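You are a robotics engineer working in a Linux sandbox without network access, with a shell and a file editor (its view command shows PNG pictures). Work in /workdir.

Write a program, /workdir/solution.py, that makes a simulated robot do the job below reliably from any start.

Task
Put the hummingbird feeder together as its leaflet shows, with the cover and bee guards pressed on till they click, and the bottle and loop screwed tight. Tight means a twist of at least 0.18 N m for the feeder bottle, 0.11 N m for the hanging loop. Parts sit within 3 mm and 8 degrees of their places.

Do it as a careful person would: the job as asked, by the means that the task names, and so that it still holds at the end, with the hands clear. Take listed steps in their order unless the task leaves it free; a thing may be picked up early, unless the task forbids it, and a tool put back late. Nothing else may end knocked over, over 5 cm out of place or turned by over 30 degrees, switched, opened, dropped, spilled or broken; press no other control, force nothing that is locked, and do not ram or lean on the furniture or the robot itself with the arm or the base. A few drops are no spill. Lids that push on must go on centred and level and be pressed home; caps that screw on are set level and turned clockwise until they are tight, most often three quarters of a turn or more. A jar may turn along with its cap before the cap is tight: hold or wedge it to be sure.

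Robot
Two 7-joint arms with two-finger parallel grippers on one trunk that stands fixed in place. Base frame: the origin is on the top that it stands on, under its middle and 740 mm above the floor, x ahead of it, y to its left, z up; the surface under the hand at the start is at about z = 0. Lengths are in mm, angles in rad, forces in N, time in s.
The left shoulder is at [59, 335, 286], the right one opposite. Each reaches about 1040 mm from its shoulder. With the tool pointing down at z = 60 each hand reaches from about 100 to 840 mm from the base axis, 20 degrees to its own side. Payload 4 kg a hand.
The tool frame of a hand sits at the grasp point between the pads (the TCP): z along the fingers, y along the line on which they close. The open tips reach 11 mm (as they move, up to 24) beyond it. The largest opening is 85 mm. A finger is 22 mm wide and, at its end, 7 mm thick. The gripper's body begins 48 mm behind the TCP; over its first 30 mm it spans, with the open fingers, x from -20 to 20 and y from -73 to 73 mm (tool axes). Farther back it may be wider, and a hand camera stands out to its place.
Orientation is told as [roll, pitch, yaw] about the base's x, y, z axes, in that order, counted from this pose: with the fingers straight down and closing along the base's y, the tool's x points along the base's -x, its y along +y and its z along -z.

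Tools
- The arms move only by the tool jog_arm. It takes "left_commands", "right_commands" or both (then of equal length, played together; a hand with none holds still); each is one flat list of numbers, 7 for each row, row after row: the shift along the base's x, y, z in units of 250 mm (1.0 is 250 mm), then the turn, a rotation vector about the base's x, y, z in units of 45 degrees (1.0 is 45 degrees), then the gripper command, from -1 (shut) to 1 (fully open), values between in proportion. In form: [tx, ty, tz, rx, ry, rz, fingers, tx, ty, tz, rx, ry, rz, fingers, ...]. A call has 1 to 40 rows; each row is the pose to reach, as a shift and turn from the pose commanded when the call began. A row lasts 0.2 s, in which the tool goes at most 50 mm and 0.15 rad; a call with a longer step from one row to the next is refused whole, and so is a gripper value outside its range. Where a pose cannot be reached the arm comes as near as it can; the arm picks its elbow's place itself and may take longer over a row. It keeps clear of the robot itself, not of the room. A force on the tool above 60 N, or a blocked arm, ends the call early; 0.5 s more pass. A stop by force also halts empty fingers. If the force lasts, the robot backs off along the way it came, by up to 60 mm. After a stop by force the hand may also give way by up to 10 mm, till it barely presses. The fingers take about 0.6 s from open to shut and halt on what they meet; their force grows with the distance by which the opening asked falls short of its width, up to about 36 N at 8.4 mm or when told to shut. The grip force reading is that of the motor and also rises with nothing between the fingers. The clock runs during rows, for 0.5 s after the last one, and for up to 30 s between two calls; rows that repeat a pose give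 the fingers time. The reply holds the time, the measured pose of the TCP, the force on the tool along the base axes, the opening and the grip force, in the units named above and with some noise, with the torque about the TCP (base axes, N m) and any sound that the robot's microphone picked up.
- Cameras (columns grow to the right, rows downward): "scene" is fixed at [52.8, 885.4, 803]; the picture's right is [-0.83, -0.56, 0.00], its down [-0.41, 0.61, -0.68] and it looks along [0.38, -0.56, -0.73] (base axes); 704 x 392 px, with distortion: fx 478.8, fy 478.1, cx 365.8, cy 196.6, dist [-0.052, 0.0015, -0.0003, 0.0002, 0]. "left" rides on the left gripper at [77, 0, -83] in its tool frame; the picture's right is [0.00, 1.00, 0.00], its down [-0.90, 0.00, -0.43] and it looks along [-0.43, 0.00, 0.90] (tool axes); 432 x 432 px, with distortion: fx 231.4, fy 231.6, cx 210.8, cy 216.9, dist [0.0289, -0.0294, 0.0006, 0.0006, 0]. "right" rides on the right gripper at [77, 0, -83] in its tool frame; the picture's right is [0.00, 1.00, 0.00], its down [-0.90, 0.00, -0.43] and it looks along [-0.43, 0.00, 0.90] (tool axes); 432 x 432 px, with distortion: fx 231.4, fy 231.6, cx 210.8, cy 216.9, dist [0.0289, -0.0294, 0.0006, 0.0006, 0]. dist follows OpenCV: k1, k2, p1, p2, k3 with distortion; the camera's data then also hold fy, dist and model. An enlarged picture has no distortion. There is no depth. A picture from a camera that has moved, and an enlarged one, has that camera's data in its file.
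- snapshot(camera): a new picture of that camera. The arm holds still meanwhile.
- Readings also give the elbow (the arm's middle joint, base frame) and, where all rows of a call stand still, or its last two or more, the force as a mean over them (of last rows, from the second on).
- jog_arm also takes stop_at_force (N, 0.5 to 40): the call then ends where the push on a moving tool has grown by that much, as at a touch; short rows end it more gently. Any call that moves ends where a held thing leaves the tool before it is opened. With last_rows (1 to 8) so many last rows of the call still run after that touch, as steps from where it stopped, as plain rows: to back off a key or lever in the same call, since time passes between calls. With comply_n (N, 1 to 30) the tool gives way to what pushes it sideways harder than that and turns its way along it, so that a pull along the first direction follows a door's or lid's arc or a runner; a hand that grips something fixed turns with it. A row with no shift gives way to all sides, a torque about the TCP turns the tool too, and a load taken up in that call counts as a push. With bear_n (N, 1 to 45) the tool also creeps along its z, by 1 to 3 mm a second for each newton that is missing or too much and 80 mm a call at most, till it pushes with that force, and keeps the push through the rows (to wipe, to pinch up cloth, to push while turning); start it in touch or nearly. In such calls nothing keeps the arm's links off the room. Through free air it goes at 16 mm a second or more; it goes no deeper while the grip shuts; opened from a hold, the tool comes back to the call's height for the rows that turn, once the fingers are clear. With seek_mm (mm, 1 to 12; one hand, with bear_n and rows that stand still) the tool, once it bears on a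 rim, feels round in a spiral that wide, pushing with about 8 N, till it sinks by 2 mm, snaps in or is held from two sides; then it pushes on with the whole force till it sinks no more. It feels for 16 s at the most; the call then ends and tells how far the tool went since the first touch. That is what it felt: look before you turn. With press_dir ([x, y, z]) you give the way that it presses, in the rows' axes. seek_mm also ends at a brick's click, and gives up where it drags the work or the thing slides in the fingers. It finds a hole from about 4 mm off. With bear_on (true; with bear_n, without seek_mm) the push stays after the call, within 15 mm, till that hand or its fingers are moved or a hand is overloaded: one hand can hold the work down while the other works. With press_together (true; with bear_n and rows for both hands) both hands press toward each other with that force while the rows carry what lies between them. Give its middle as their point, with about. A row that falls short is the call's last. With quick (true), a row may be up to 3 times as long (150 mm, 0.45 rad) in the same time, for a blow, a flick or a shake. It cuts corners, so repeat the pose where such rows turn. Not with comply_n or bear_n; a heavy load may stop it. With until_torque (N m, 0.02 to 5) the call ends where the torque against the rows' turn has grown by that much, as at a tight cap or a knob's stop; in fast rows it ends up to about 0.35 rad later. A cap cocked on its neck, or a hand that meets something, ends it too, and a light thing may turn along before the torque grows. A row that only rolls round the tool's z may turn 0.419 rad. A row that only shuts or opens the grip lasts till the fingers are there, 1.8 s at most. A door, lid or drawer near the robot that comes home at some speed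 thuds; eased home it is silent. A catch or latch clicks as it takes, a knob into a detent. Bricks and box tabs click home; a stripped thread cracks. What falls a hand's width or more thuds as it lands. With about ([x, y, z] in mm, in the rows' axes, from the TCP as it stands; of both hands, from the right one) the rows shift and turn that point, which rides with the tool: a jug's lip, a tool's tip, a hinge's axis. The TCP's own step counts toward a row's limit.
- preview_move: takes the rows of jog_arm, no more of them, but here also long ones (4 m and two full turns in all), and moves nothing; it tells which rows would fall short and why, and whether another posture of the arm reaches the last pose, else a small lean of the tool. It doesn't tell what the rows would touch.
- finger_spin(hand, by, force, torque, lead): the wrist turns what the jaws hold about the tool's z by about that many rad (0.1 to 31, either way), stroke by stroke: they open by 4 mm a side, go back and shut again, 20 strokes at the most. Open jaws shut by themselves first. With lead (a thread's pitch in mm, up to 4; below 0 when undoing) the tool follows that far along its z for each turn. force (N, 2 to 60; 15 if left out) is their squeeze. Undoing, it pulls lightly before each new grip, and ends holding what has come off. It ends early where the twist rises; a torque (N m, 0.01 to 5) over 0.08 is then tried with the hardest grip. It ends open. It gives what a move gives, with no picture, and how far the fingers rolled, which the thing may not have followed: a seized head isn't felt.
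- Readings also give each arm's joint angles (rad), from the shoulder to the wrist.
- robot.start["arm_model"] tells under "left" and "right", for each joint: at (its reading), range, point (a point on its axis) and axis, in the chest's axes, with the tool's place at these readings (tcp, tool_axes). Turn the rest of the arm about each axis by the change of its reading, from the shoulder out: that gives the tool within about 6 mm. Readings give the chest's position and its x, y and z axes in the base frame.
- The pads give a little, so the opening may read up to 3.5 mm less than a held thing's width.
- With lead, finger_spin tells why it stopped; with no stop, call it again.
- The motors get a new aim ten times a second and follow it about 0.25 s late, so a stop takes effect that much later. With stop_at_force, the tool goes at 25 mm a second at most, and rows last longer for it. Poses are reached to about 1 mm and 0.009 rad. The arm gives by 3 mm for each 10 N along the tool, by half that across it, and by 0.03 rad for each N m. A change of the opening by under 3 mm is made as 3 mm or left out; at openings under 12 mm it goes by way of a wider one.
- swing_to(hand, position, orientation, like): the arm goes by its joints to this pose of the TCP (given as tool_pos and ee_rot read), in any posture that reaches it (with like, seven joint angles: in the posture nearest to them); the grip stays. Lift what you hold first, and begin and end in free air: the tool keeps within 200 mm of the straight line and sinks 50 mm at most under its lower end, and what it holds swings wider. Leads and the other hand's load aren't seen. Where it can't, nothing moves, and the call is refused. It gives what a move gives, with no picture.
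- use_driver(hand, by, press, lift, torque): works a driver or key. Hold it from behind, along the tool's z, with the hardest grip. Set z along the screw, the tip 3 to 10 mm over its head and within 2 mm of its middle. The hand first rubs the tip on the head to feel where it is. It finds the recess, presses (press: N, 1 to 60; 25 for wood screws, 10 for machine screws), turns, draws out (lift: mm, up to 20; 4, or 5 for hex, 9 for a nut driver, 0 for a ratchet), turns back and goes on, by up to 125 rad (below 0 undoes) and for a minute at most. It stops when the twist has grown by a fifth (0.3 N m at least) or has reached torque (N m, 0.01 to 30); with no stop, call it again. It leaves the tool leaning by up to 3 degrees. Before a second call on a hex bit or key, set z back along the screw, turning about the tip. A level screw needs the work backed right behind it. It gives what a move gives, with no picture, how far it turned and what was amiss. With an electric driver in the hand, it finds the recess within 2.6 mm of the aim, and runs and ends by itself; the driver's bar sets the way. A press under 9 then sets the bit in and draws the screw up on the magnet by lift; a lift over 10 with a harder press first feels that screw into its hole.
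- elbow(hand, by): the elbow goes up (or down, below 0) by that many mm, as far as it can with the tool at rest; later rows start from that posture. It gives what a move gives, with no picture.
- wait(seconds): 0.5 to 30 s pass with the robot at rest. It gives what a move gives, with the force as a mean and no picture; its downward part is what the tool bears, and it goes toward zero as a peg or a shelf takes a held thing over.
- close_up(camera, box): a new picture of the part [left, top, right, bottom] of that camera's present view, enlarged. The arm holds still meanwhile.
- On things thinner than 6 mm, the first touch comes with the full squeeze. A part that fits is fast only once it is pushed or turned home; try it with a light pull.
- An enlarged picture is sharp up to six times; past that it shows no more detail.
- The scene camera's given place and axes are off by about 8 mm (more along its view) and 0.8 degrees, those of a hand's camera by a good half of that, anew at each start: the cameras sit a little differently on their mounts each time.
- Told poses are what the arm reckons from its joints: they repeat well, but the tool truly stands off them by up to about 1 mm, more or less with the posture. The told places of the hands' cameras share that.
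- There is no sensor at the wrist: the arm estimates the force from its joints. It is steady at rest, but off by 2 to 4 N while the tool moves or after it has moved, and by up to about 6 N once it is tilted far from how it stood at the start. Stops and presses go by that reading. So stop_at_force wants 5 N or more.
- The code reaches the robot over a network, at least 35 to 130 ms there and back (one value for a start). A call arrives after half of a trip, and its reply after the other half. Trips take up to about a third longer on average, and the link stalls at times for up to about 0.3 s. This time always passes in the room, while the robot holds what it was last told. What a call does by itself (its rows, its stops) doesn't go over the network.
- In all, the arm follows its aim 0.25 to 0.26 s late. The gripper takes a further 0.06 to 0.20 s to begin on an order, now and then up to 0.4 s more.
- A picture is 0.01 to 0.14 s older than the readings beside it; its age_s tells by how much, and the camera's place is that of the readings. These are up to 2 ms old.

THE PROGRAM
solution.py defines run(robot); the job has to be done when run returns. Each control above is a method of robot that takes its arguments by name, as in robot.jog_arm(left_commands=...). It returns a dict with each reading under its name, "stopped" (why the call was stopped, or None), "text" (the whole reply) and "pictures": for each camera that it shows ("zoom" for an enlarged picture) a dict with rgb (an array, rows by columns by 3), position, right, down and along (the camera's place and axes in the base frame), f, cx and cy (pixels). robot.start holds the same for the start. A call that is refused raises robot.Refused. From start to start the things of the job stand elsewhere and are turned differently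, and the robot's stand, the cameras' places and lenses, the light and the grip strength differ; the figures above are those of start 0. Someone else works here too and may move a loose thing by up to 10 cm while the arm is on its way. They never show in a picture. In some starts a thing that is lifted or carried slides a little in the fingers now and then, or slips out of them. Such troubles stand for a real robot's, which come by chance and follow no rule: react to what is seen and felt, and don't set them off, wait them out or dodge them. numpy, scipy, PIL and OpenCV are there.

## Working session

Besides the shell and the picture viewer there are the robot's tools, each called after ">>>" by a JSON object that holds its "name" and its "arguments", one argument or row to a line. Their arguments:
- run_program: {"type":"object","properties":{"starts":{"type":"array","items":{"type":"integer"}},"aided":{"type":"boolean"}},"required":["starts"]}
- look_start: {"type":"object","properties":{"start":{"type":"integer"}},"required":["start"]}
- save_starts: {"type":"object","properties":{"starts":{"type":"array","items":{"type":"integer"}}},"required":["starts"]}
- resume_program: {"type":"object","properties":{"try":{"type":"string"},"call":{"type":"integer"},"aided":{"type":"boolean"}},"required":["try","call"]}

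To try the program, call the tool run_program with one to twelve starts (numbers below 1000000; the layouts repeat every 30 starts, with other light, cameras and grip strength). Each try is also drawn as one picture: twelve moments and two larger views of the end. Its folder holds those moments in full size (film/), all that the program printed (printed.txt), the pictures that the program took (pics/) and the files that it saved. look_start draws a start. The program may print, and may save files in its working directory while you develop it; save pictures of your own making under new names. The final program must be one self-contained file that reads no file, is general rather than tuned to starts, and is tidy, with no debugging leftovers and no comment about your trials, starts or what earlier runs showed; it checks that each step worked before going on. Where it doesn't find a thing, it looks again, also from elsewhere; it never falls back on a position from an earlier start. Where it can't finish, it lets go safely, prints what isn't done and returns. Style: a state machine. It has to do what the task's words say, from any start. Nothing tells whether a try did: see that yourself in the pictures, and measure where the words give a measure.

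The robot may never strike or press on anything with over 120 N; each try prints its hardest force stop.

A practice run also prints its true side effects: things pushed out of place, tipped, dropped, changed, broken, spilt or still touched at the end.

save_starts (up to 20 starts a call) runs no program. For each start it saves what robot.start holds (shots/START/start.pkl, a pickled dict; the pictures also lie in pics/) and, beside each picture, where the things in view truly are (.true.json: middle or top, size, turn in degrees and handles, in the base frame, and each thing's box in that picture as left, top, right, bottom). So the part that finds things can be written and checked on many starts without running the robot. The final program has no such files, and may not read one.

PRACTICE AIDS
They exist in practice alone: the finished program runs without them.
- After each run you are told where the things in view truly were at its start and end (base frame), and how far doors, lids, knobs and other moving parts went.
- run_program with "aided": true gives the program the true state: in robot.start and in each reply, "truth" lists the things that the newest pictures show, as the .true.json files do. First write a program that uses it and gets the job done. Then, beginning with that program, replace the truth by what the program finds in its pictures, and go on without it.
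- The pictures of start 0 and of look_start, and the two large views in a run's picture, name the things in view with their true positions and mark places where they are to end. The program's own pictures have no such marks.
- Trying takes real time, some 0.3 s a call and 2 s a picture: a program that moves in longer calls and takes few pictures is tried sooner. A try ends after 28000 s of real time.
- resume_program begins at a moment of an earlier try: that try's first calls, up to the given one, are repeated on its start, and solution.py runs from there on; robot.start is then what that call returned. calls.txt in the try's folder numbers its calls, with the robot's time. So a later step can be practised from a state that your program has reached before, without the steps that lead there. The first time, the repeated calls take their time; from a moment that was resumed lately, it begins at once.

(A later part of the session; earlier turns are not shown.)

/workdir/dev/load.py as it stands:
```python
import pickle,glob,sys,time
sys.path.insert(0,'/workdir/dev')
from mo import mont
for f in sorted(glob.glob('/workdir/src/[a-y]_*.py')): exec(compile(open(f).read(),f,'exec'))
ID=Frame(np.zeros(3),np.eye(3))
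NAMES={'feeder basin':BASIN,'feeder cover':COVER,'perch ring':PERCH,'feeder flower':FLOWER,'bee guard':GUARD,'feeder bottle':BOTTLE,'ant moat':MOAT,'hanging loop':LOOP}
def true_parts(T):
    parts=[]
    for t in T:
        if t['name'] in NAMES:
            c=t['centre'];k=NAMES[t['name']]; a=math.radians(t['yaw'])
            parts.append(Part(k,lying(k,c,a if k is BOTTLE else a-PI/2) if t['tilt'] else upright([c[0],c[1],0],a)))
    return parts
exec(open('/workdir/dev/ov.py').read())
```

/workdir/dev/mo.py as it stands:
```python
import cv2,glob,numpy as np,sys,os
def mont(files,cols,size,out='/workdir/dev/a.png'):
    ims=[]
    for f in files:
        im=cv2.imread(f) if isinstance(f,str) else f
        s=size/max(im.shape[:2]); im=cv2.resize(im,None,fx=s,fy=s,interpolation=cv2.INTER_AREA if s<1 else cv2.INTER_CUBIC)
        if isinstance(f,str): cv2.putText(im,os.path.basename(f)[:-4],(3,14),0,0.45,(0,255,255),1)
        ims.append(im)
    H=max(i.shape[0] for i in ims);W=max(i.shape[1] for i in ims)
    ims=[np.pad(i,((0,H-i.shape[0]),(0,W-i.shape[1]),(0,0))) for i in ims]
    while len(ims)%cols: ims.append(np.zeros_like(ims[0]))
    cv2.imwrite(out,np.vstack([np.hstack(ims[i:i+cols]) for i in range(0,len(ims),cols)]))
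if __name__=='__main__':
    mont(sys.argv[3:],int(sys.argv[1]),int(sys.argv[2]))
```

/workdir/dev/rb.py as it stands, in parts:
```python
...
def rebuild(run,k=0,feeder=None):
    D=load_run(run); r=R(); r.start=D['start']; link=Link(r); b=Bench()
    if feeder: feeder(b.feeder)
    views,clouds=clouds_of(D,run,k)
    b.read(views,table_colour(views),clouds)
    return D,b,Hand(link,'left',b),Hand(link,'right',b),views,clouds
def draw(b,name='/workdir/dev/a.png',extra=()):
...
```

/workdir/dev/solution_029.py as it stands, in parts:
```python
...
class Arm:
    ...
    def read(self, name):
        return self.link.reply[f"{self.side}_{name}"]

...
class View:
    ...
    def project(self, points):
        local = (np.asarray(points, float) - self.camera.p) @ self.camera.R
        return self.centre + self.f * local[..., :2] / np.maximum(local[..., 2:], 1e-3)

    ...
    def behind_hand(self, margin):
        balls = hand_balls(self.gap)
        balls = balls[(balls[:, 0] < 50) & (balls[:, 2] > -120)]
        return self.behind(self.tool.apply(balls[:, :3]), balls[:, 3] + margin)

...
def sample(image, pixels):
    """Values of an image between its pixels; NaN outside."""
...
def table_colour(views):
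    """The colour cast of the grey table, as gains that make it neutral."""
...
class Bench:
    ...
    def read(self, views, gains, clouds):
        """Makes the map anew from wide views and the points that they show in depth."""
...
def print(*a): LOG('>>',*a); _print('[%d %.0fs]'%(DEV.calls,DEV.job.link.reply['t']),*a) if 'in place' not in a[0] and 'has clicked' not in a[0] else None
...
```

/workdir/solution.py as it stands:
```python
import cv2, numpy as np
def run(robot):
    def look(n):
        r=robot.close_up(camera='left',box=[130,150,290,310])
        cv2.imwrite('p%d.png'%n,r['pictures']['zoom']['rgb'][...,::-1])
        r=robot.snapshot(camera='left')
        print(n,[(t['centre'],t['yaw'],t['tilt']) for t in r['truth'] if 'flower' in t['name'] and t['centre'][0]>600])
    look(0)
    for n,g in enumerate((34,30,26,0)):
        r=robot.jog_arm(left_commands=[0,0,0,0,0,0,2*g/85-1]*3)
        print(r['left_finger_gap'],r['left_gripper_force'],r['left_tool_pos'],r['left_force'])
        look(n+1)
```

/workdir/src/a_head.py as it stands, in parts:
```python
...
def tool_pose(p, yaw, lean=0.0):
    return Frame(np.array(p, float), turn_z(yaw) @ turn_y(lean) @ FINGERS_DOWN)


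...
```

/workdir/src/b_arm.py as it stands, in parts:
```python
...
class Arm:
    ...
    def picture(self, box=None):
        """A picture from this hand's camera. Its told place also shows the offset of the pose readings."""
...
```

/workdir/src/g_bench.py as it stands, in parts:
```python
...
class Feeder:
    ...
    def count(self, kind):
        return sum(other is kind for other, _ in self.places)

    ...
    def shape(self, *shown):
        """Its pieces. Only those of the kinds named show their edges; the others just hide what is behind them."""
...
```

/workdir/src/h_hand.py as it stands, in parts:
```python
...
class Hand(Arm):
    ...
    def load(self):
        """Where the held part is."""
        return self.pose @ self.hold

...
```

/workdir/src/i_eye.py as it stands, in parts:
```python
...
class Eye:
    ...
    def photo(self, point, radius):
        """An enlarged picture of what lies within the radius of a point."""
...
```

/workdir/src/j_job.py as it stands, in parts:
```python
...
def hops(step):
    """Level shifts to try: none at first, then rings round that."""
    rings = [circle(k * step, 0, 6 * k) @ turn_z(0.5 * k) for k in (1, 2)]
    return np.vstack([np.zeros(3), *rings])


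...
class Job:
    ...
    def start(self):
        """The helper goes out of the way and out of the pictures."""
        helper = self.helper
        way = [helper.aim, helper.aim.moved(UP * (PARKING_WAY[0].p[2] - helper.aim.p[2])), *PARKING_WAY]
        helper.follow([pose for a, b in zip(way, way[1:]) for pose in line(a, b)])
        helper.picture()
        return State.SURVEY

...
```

```bash
cd /workdir && awk '/== MOUNT hanging/{n++} n>=1' runs/029_start3/log.txt | grep -v 'foot' | cut -c1-170 | awk 'NR<48 || NR%6==0 || /==|>>/' | head -100
```

```text
== MOUNT hanging loop real 1003
  #443 t643 l jog 24  [535.1, 27.7, 229.5] F [0.5, 1.5, -2.2] g 20.0
   reached left [530.2  57.1 201.6] twist -0.89 lean 0 cost 0.1
   fit #444.53 sup 0.94 len 354 reach 14 [530.9  56.2   0. ] moved [ 0.9 -0.8  0. ] yaw -96.2 doubt 0.03 0.03 0.000 0.0s
   fit #444.54 sup 0.80 len 54 reach 1.5 [530.4  57.3   0. ] moved [-0.5  1.1  0. ] yaw -96.2 doubt 0.07 0.11 0.000 0.0s
   feeder [530.4  57.3   0. ] yaw -96.2 T [531.0, 57.0, 34.0] d=[ 0.6 -0.3  0.5] yaw -6.0 tilt 0 z [17.0, 50.0]
   held T [535.0, 28.0, 221.0] d=[0.5 0.9 1. ] yaw -81.0 tilt 0 z [199.0, 242.0]
  #445 t644 l jog 3  [531.2, 58.6, 217.4] F [0.4, 0.3, -0.8] g 20.0
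  #446 t646 l jog 8 st6 [530.4, 57.3, 207.8] F [-0.4, -0.4, 2.8] g 20.0
== SCREW hanging loop real 1018
  #447 t648 l jog 5 be8 [530.9, 56.8, 207.5] F [-2.4, 0.0, 7.9] g 20.0
  #448 t656 l jog 18 be8 [532.2, 57.0, 205.8] F [2.4, 0.4, 7.2] g 20.0
  #449 t657 l jog 2  [532.2, 57.0, 205.8] F [2.8, -0.3, 3.9] g 20.0
  #450 t658 l jog 3  [532.2, 57.0, 205.7] F [1.2, -0.3, -0.9] g 37.6
  #451 t660 l jog 2  [531.5, 57.4, 203.5] F [-0.3, -0.5, -0.9] g 37.6
  #452 t663 l jog 13  [531.5, 57.7, 203.0] F [1.6, -0.1, -0.8] g 37.6
  #453 t665 l jog 3  [531.6, 57.6, 203.0] F [1.4, -0.6, -0.9] g 20.0
  #454 t670 l jog 13 be8 [533.2, 57.3, 201.6] F [2.3, 0.2, 7.9] g 20.0
  #455 t671 l jog 2  [533.2, 57.3, 201.6] F [2.6, -0.2, 4.8] g 20.0
  #456 t673 l jog 3  [533.1, 57.4, 201.6] F [1.8, -0.1, -0.5] g 37.6
  #457 t674 l jog 2  [530.9, 58.1, 197.2] F [1.7, 0.5, 0.5] g 37.6
  #458 t678 l jog 13  [530.7, 58.1, 197.5] F [1.1, 0.6, -1.8] g 37.6
  #459 t680 l jog 3  [530.7, 57.8, 197.6] F [1.3, 0.0, -1.8] g 20.0
  #460 t685 l jog 13 be8 [533.4, 55.6, 196.6] F [3.3, -0.6, 7.1] g 20.0
  #461 t686 l jog 2  [532.7, 56.1, 196.6] F [3.1, -0.7, 5.4] g 20.0
  #462 t688 l jog 3  [532.8, 56.1, 196.7] F [1.0, 0.8, -1.2] g 37.6
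  #463 t689 l jog 2  [529.9, 56.8, 193.3] F [1.5, 1.0, 2.2] g 37.6
  #464 t693 l jog 13  [530.2, 57.8, 193.7] F [2.0, 1.4, 3.3] g 38.0
  #465 t694 l jog 3  [530.1, 56.5, 194.1] F [2.0, 0.2, 2.9] g 20.0
  #466 t700 l jog 13 be8 [530.5, 55.0, 193.1] F [2.2, -1.2, 7.5] g 20.0
  #467 t701 l jog 2  [530.5, 55.0, 193.1] F [2.8, -1.4, 4.4] g 20.0
  #468 t703 l jog 3  [530.4, 55.0, 193.5] F [-0.1, 0.7, 0.7] g 38.4
  #469 t704 l jog 2  [529.2, 56.4, 193.5] F [1.4, -0.1, 4.3] g 38.8
  #470 t708 l jog 13  [529.9, 58.0, 193.3] F [2.8, 0.6, 5.4] g 38.8
  #471 t709 l jog 3  [529.1, 56.1, 193.6] F [1.5, -1.5, 7.0] g 20.0
  #472 t715 l jog 13 be8 [528.4, 56.0, 192.4] F [-1.9, 1.8, 8.4] g 20.0
== TIGHTEN hanging loop real 1197
  #473 t716 l jog 2  [528.2, 56.2, 192.4] F [0.5, 0.5, 4.6] g 20.0
  #474 t718 l jog 3  [528.2, 56.3, 193.4] F [0.9, 1.3, 2.2] g 38.4
  #475 t719 l jog 2  [528.3, 56.2, 193.2] F [-0.8, 1.8, 8.1] g 38.8
  #476 t723 l jog 13  [529.3, 57.0, 194.5] F [2.6, -1.3, 8.7] g 38.0
  #477 t725 l jog 3  [529.3, 55.3, 194.7] F [0.0, -0.3, 11.2] g 19.6
   fit #478.55 sup 0.86 len 371 reach 6 [527.4  54.5   0. ] moved [-0.9 -0.1  0. ] yaw -107.2 doubt 0.06 0.06 0.003 0.4s
   feeder [527.4  54.5   0. ] yaw -107.2 T [528.0, 55.0, 34.0] d=[0.6 0.5 0.5] yaw -17.0 tilt 0 z [17.0, 50.0]
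   held T [528.0, 55.0, 195.0] d=[-0.2  0.2  3.3] yaw 170.0 tilt 0 z [173.0, 216.0]
  #479 t728 l jog 6 be8 [528.5, 55.0, 194.7] F [1.2, -1.1, 8.4] g 19.6
   fit #480.56 sup 0.90 len 392 reach 6 [527.4  54.9   0. ] moved [-0.3  0.2  0. ] yaw -107.2 doubt 0.06 0.06 0.002 0.3s
   feeder [527.4  54.9   0. ] yaw -107.2 T [528.0, 55.0, 34.0] d=[0.6 0.1 0.5] yaw -17.0 tilt 0 z [17.0, 51.0]
  #485 t739 l jog 13  [528.4, 56.4, 196.6] F [0.0, -0.2, 9.9] g 38.0
   reached right [514.3   0.3  61.4] twist -2.48 lean 60 cost 0.0
  #495 t757 l jog 3 be15 [529.1, 56.7, 196.5] F [2.1, -1.0, 14.3] g 19.6 Rm [1.66, 0.55, -0.02]
  #501 t764 l jog 3 be15 [529.3, 56.9, 196.3] F [1.9, -0.6, 16.2] g 19.6 Rm [1.25, 0.51, 0.01]
  #507 t770 l jog 3 be15 [529.3, 56.8, 196.0] F [1.3, 0.0, 15.4] g 19.6 Rm [0.98, 0.56, -0.01]
  #513 t777 l jog 3 be15 [529.2, 56.5, 195.9] F [1.3, -1.0, 15.3] g 19.6 Rm [0.92, 0.65, -0.06]
  #519 t784 l jog 3 be15 [529.3, 56.1, 195.6] F [1.2, -0.1, 14.7] g 19.6 Rm [0.95, 0.57, -0.12]
  #525 t791 l jog 3 be15 [529.6, 56.0, 195.2] F [-2.0, 0.4, 15.7] g 19.6 Rm [1.03, 0.66, -0.04]
  #531 t798 l jog 3 be15 [529.1, 55.9, 194.9] F [1.0, 1.1, 15.0] g 19.6 Rm [1.03, 0.6, -0.07]
  #537 t805 l jog 3 be15 [529.0, 55.9, 194.7] F [1.3, 0.6, 15.2] g 19.6 Rm [1.1, 0.67, -0.04]
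  #543 t812 l jog 3 be15 [528.9, 55.9, 194.4] F [0.3, 1.4, 14.9] g 19.6 Rm [1.13, 0.61, -0.04]
  #549 t819 l jog 3 be15 [529.1, 56.0, 194.1] F [-0.7, 1.2, 14.9] g 19.6 Rm [1.2, 0.52, -0.01]
>> tighten: the hanging loop is not tight yet
== RECOVER hanging loop real 1570
  #560 t836 r jog 27  [248.8, -650.9, 430.7] F [0.9, -0.5, -1.0] g 85.2
== CHOOSE hanging loop real 1594
== TIGHTEN hanging loop real 1594
   fit #563.58 sup 0.79 len 76 reach 8 [528.   56.3 171. ] moved [-2.1  1.   0. ] yaw -85.2 doubt 0.07 0.06 0.014 0.1s
   located hanging loop [527.9  56.  192. ] yaw -84 T [529.0, 57.0, 194.0] d=[1.1 1.  2. ] yaw 6.0 tilt 0 z [172.0, 215.0]
   fit #573.60 sup 0.89 len 388 reach 6 [528.1  56.4   0. ] moved [0.1 0.6 0. ] yaw -107.2 doubt 0.06 0.06 0.002 0.4s
   held T [531.0, 55.0, 193.0] d=[ 1.2 -0.5  1.7] yaw -53.0 tilt 0 z [171.0, 214.0]
  #581 t868 l jog 3  [528.1, 56.3, 196.3] F [1.7, -0.2, -1.0] g 20.0
   feeder [528.   55.4   0. ] yaw -165.4 T [529.0, 56.0, 34.0] d=[1.  0.6 0.5] yaw -75.0 tilt 0 z [17.0, 50.0]
  #588 t879 r jog 29  [520.6, -97.2, 116.5] F [1.4, 1.1, 0.4] g 25.6
  #593 t888 l jog 3 be15 [529.4, 56.3, 195.8] F [-1.1, 1.8, 15.2] g 20.0 Rm [3.74, 0.5, -0.5]
  #599 t895 l jog 3 be15 [530.0, 55.8, 193.8] F [0.1, 0.7, 14.5] g 19.6 Rm [-0.15, 0.34, 0.35]
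  #605 t901 l jog 3  [530.1, 56.4, 193.8] F [2.2, 1.2, 8.0] g 19.6 Rm [1.06, 1.76, -0.15]
>> the hanging loop is tight at 0.24 N m
  #610 t908 r jog 3  [524.1, -2.1, 61.7] F [1.6, 1.1, -0.6] g 26.4 Rm [1.54, 0.82, 0.07]
== CONFIRM hanging loop real 1775
   reached left [526.9  55.9 238. ] twist -3.12 lean -0 cost 0.0
>> the hanging loop is in place
== CHOOSE hanging loop real 1777
== FINISH hanging loop real 1777
>> the feeder is put together
```

```bash
cd /workdir && cp dev/solution_029.py solution.py && cat > dev/t12.py <<'EOF'
exec(open('/workdir/dev/rb.py').read())
def busy_share(points,views):
    seen=np.zeros(len(points)); busy=np.zeros(len(points))
    for v in views:
        g=cv2.GaussianBlur(v.rgb.astype(np.float32)@np.float32([.2,.4,.4]),(0,0),1.0)
        k=np.ones((7,7),np.uint8); con=(cv2.dilate(g,k)-cv2.erode(g,k))
        con[v.behind_hand(6)]=np.nan
        s=sample(con,v.project(points)[None].reshape(-1,1,2))[:,0] if len(points)<32000 else None
        seen+=np.isfinite(s); busy+=s>TH
    return busy,seen
TH=9
ims=[]
for run,k in [('029_start2',1),('029_start6',1),('029_start7',0)]:
    D,b,L,H,views,clouds=rebuild(run,k)
    ims.append(cv2.resize(draw(b)[:, 150:1050],None,fx=.6,fy=.6,interpolation=cv2.INTER_AREA))
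    new=[]
    for c in clouds:
        c=c[c[:,2]>7]; busy,seen=busy_share(c,views); new.append(c[(busy>=0.8*seen)])
    print([len(c[c[:,2]>7]) for c in clouds],[len(c) for c in new])
    b.read(views,table_colour(views),new)
    ims.append(cv2.resize(draw(b)[:, 150:1050],None,fx=.6,fy=.6,interpolation=cv2.INTER_AREA))
cv2.imwrite('dev/a.png',np.vstack([np.hstack(ims[::2]),np.hstack(ims[1::2])]))
EOF
time python3 dev/t12.py
```

```text
[4892, 8657, 11393, 16839, 13313, 12308, 6536, 4893, 5960, 5276, 5597, 4280, 4139, 3397] [4740, 8502, 11275, 16803, 13286, 12279, 6482, 4826, 5731, 5091, 5394, 4151, 3961, 3185]
[8694, 15060, 14182, 14551, 7187, 6556, 6029, 8119, 3700, 2476, 3494, 2748, 2654, 2539] [8590, 15000, 14112, 14474, 7141, 6329, 5950, 8013, 3593, 2468, 3323, 2607, 2539, 2367]
[8124, 15249, 15118, 15903, 8914, 6550, 4747, 4728, 4833, 4624, 5258, 5046, 4701, 4697] [8009, 15142, 14995, 15865, 8882, 6511, 4726, 4720, 4646, 4468, 5039, 4812, 4463, 4475]
real	1m22.732s
user	1m28.440s
sys	0m1.913s
```

View /workdir/dev/a.png

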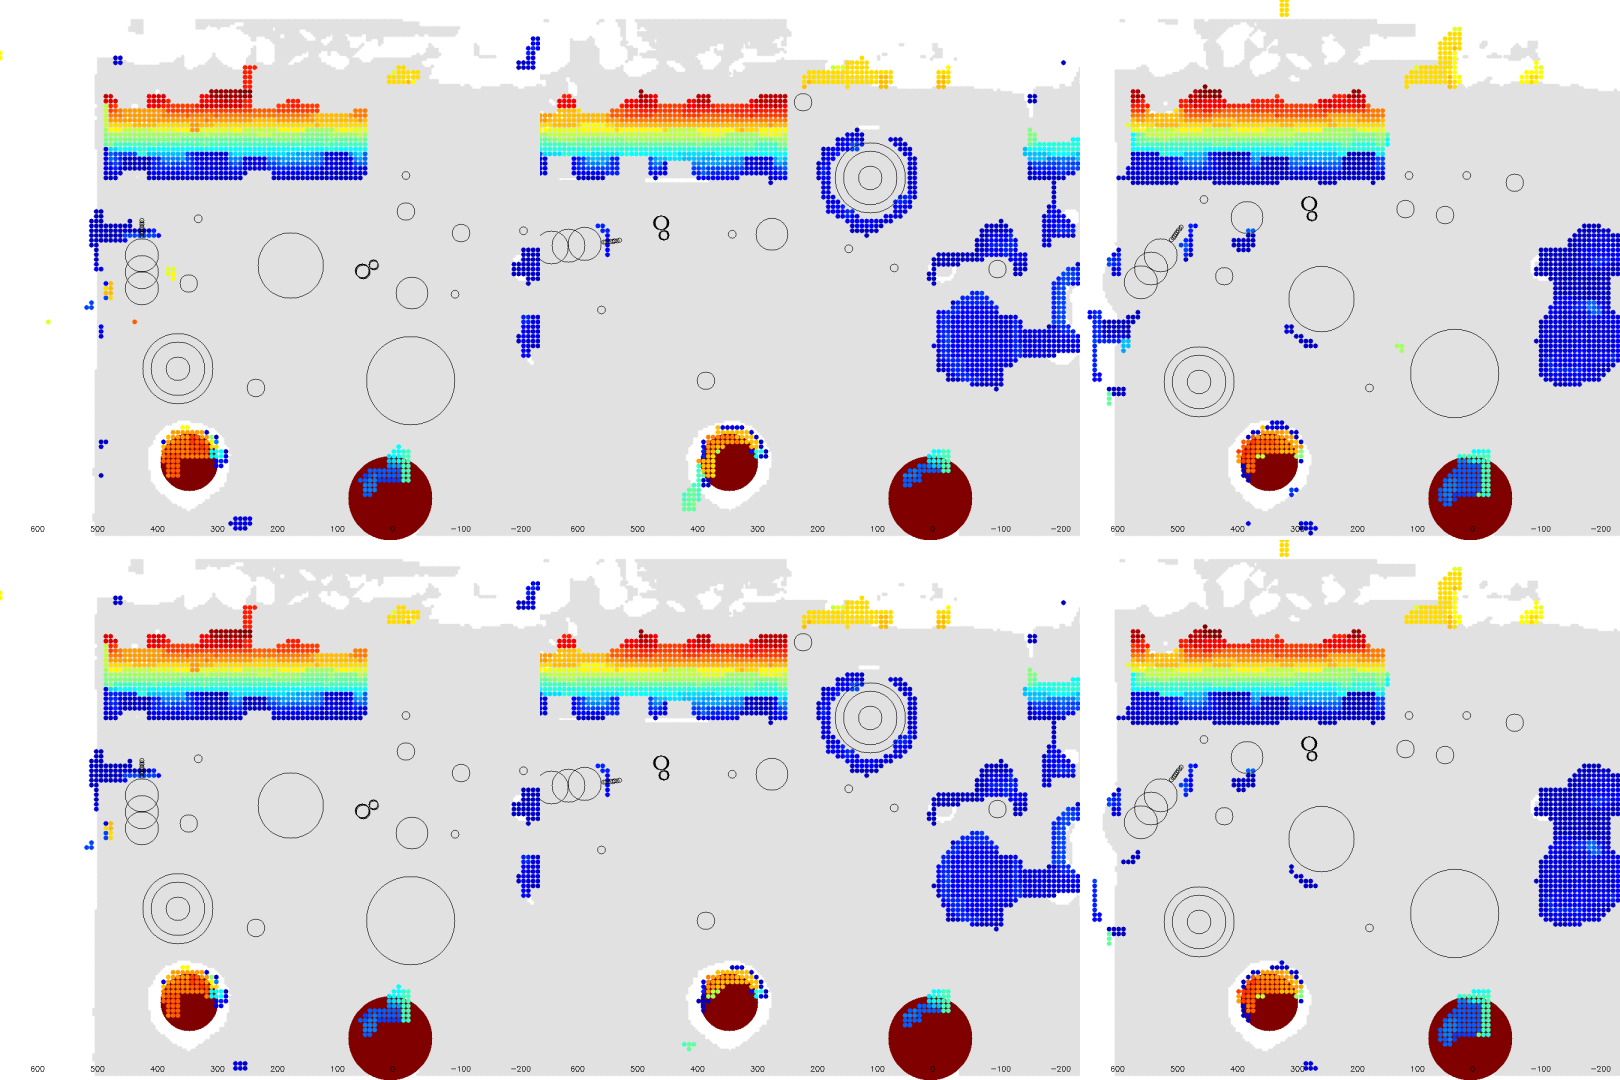

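```bash
cd /workdir && cat > dev/st.py <<'EOF'
import pickle,sys,glob,re,collections
import numpy as np
for d in sorted(glob.glob('/workdir/runs/%s_*'%sys.argv[1]),key=lambda d:int(d.split('start')[1])):
    D=pickle.load(open(d+'/data.pkl','rb')); out=[]; last=None
    for p in D['photos']:
        T={t['name']:t for t in p['truth']}
        if 'perch ring' in T and 'feeder cover' in T and T['perch ring']['centre'][2]>20 and T['perch ring']['centre'][2]<30:
            e=round((T['perch ring']['yaw']-T['feeder cover']['yaw']+45)%90-45)
            if last is None or abs(e-last)>1: out.append((p['call'],e)); last=e
    L=open(d+'/log.txt').read(); hops=collections.defaultdict(list)
    for m in re.finditer(r'== MOUNT ([a-z ]+) real.*?(?=\n==)',L,re.S): hops[m.group(1).split()[-1]].append(m.group(0).count(' st6 '))
    print(d.split('start')[1],'perch',out,' '.join('%s:%s'%(k[:3],','.join(map(str,v))) for k,v in hops.items()))
EOF
python3 dev/st.py 028; python3 dev/st.py 029; awk '/== SCREW bottle/{n++} /== TIGHTEN/{if(n)exit} n' runs/029_start1/log.txt | cut -c1-120
```

```text
0 perch [(170, 0), (646, -2)] cov:0 rin:0 flo:0,0,0,0 gua:0,0,0,0 bot:0 moa:0 loo:0
1 perch [(169, 1)] cov:1 rin:1 flo:1,1,4,4 gua:4,1,1,4 bot:1 moa:4 loo:1
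2 perch [(221, 4)] cov:0,1 rin:1 flo:1,1,1,1 gua:1,1,4,1
3 perch [(152, -1), (584, -3)] cov:1 rin:1 flo:1,1,1,1 gua:1,1,2,1 bot:1 moa:1 loo:1
4 perch [(212, 0), (627, -2)] cov:19,1 rin:1 flo:1,1,1,1 gua:4,4,1,1 bot:1 moa:1 loo:1
6 perch [(149, 0)] cov:1 rin:1 flo:1,1,3
7 perch [(157, 0)] cov:1 rin:1 flo:1,1,4,1 gua:1,1,1,1
== SCREW bottle real 770
  #382 t510 l jog 5 be8 [358.8, 167.7, 156.3] F [-1.5, 0.6, 7.3] g 56.1
     foot [359.1 167.3  46.3]
  #383 t518 l jog 18 be8 [359.8, 166.0, 153.2] F [-0.1, -1.8, 6.4] g 56.1
     foot [359.2 165.6  43.2]
  #384 t519 l jog 2  [359.7, 166.2, 153.3] F [0.1, -1.6, 3.9] g 56.1
  #385 t521 l jog 3  [359.6, 166.3, 153.1] F [0.2, 0.6, -0.6] g 76.9
  #386 t522 l jog 2  [358.3, 167.6, 150.7] F [-0.2, 1.4, 0.0] g 76.9
  #387 t527 l jog 19  [358.3, 167.8, 151.1] F [-1.3, 0.6, 0.3] g 76.9
  #388 t528 l jog 3  [358.3, 167.3, 151.5] F [-1.4, 0.6, 0.5] g 55.6
  #389 t537 l jog 19 be8 [358.5, 167.6, 148.5] F [-2.5, 1.3, 8.7] g 55.6
     foot [359.4 167.8  40.2]
  #390 t538 l jog 2  [358.5, 167.6, 148.5] F [-1.6, 0.7, 4.0] g 55.6
  #391 t540 l jog 3  [358.5, 167.6, 148.4] F [-0.3, -0.1, -1.1] g 76.4
  #392 t541 l jog 2  [359.4, 168.6, 147.1] F [-0.5, 0.0, -0.2] g 76.4
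  #393 t546 l jog 19  [359.6, 168.6, 146.4] F [0.9, -0.4, 0.2] g 76.4
  #394 t548 l jog 3  [359.5, 168.5, 146.6] F [0.6, 0.0, 0.6] g 55.2
  #395 t554 l jog 15 be8 [360.9, 168.0, 144.7] F [0.4, 0.9, 8.8] g 55.2
     foot [360.4 166.9  38.3]
```

```bash
cd /workdir && ls dev/*.png runs/00[1-9]*/ 2>/dev/null | head -60; ls runs/001*/pics runs/002*/pics 2>/dev/null | grep png | head -40
```

```text
dev/a.png
dev/m0.png
dev/m1.png
dev/m2.png
dev/m3.png

runs/003_start13/:
calls.txt
film
film.png
pics
printed.txt
solution.py

runs/004_start0/:
calls.txt
film
film.png
pics
printed.txt
solution.py

runs/005_start27/:
calls.txt
film
film.png
log.pkl
pics
printed.txt
solution.py

runs/006_start27/:
calls.txt
film
film.png
log.pkl
pics
printed.txt
solution.py

runs/007_start18/:
calls.txt
film
film.png
pics
printed.txt
solution.py
survey.pkl

runs/008_start11/:
calls.txt
film
film.png
pics
printed.txt
solution.py

runs/008_start13/:
calls.txt
film
```

```bash
cd /workdir && ls runs | head -5; for d in runs/003_start13 runs/004_start0; do echo $d; ls $d/pics | grep png | tr '\n' ' ' | cut -c1-700; echo; done; ls pics | head; grep -n 'close_up' runs/003_start13/solution.py runs/004_start0/solution.py | head
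```

```text
003_start13
004_start0
005_start27
006_start27
007_start18
runs/003_start13
000_left.png 000_right.png 000_scene.png 001_zoom.png 002_zoom.png 003_zoom.png 004_zoom.png 005_zoom.png 006_zoom.png 007_zoom.png 008_zoom.png 009_zoom.png 010_zoom.png 011_zoom.png 

runs/004_start0
000_left.png 000_right.png 000_scene.png 006_zoom.png 011_zoom.png 015_zoom.png 020_zoom.png 025_zoom.png 030_zoom.png 035_zoom.png 040_zoom.png 044_zoom.png 050_zoom.png 054_zoom.png 059_zoom.png 064_zoom.png 069_zoom.png 074_zoom.png 078_zoom.png 

runs/003_start13/solution.py:7:    r=robot.close_up(camera='scene',box=[50,60,300,330])
runs/003_start13/solution.py:10:        robot.close_up(camera='scene',box=box)
runs/004_start0/solution.py:39:        return s.r.close_up(camera=s.side,box=[int(max(0,u-h)),int(max(0,v-h)),int(min(432,u+h)),int(min(432,v+h))])
```

```bash
cd /workdir && python3 dev/mo.py 4 380 runs/003_start13/pics/0*_zoom.png
```

```text
(no output)
```

View /workdir/dev/a.png

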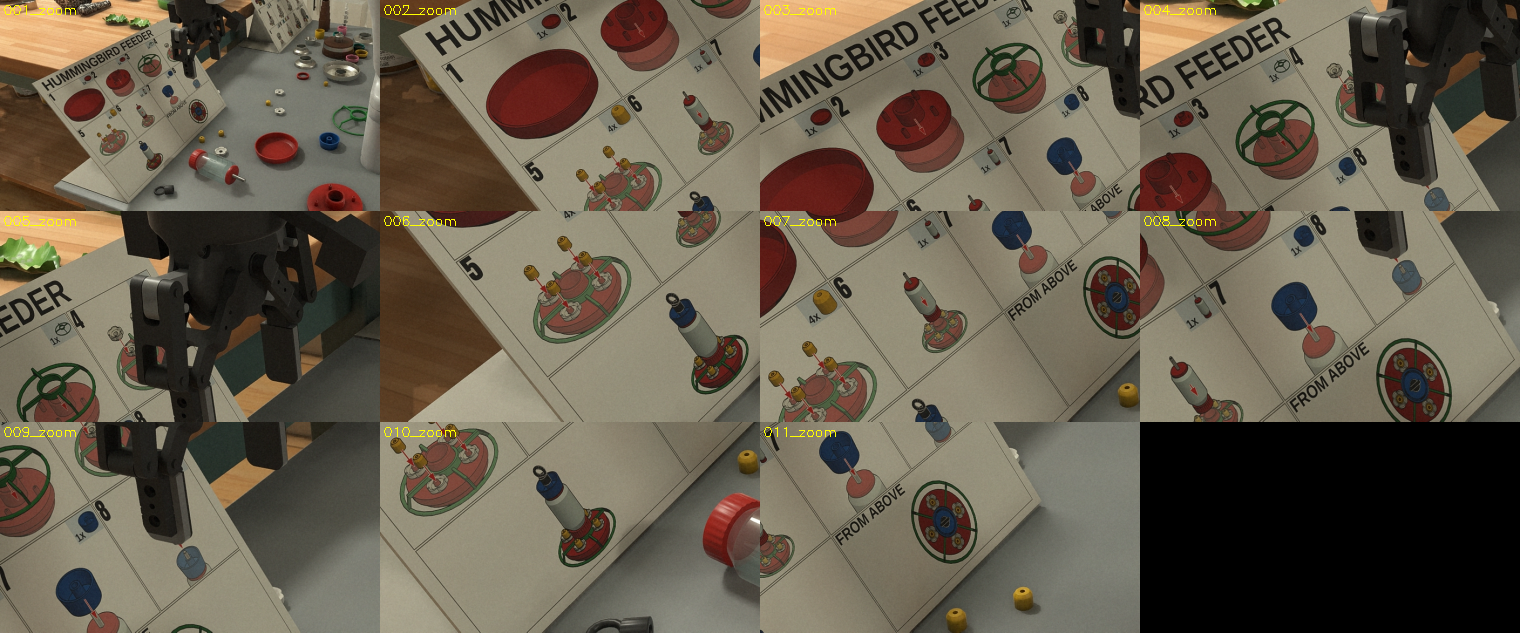

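```bash
cd /workdir && cat dev/mk.sh; cat > dev/tail_leaf.py <<'EOF'


def run(robot):
    job=Job(robot); h=job.hand
    t=[t for t in robot.start['truth'] if t['name']=='feeder leaflet'][0]; print(t)
    c=np.array(t['centre']); foot=c[0]-94
    p=np.array([foot+30,c[1]-140,52.])
    pose=tool_pose([foot-45,c[1]-140,105],0,-0.35)
    h.go(tool_pose([foot-90,h.aim.p[1],300],0)); h.go(tool_pose([foot-90,c[1]-140,300],0)); h.go(pose)
    h.picture(); job.eye.gains=np.ones(3,np.float32)
    job.eye.photo(p,60)
EOF
dev/mk.sh dev/tail_leaf.py
```

```text
#!/bin/bash
cd /workdir; cat src/[a-y]_*.py "$@" > solution.py; python3 -m py_compile solution.py
```

>>> {"name": "run_program", "arguments": {
  "starts": [0],
  "aided": true
}}

```text
start 0: the program ran to its end; ended at 5 s after 5 calls; force stops 0; side effects: none; picture: runs/032_start0/film.png
truly, at the start (base frame, mm): feeder basin middle [289.0, 342.0, 12.0], turned -92.0 degrees; perch ring middle [263.0, 168.0, 12.0], turned -84.0 degrees; feeder flower middle [351.0, 486.0, 5.0], turned -149.0 degrees; feeder flower middle [408.0, 285.0, 5.0], turned -116.0 degrees; feeder flower middle [521.0, 35.0, 5.0], turned 140.0 degrees; feeder flower middle [542.0, 130.0, 5.0], turned 59.0 degrees; ant moat middle [479.0, 519.0, 11.0], turned -110.0 degrees; feeder cover middle [196.0, 485.0, 17.0], turned -93.0 degrees; bee guard middle [406.0, 542.0, 7.0], turned 133.0 degrees; bee guard middle [406.0, 386.0, 7.0], turned -103.0 degrees; bee guard middle [496.0, 330.0, 7.0], turned 160.0 degrees; bee guard middle [382.0, 170.0, 7.0], turned -14.0 degrees; feeder bottle middle [407.0, 631.0, 28.0], turned 27.0 degrees; hanging loop middle [461.0, 219.0, 10.0], turned 10.0 degrees; feeder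 leaflet middle [634.0, 460.0, 133.0], turned -90.0 degrees; sealing ring middle [385.0, -20.0, 5.0], turned -90.0 degrees
truly, at the end (base frame, mm): feeder basin middle [289.0, 342.0, 12.0], turned -92.0 degrees; perch ring middle [263.0, 168.0, 12.0], turned -84.0 degrees; feeder flower middle [351.0, 486.0, 5.0], turned -149.0 degrees; feeder flower middle [408.0, 285.0, 5.0], turned -116.0 degrees; feeder flower middle [521.0, 35.0, 5.0], turned 140.0 degrees; feeder flower middle [542.0, 130.0, 5.0], turned 59.0 degrees; ant moat middle [479.0, 519.0, 11.0], turned -110.0 degrees; feeder cover middle [196.0, 485.0, 17.0], turned -93.0 degrees; bee guard middle [406.0, 542.0, 7.0], turned 133.0 degrees; bee guard middle [406.0, 386.0, 7.0], turned -103.0 degrees; bee guard middle [496.0, 330.0, 7.0], turned 160.0 degrees; bee guard middle [382.0, 170.0, 7.0], turned -14.0 degrees; feeder bottle middle [407.0, 631.0, 28.0], turned 27.0 degrees; hanging loop middle [461.0, 219.0, 10.0], turned 10.0 degrees; feeder leaflet middle [634.0, 460.0, 133.0], turned -90.0 degrees; sealing ring middle [385.0, -20.0, 5.0], turned -90.0 degrees
{'name': 'feeder leaflet', 'centre': [634.0, 460.0, 133.0], 'size': [420.0, 193.0, 265.0], 'yaw': -90.0, 'tilt': 0, 'foot_top_z': [0.0, 265.0]}
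```

```bash
cd /workdir && python3 dev/mo.py 2 600 runs/032_start0/pics/00[1-9]*.png
```

```text
(no output)
```

View /workdir/dev/a.png

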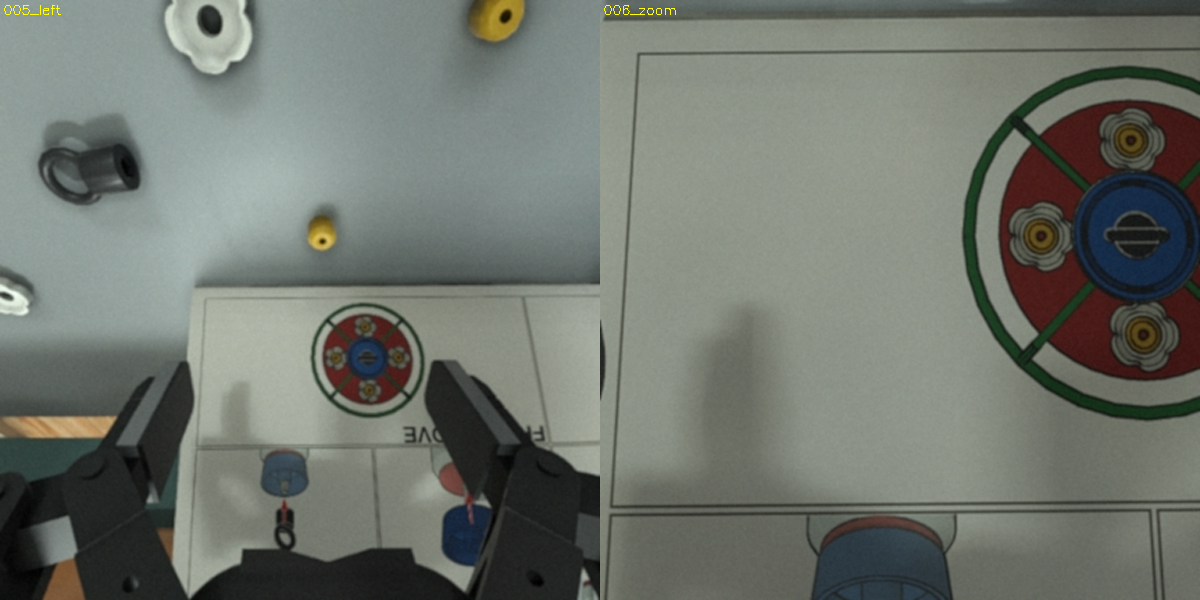

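```bash
cd /workdir && python3 -c "
import cv2
im=cv2.imread('runs/032_start0/pics/006_zoom.png'); s=im.shape[0]/600
c=im[int(90*s):int(390*s),int(390*s):]
cv2.imwrite('dev/a.png',cv2.convertScaleAbs(cv2.resize(c,None,fx=4,fy=4,interpolation=cv2.INTER_CUBIC),alpha=1.6))"
```

```text
(no output)
```

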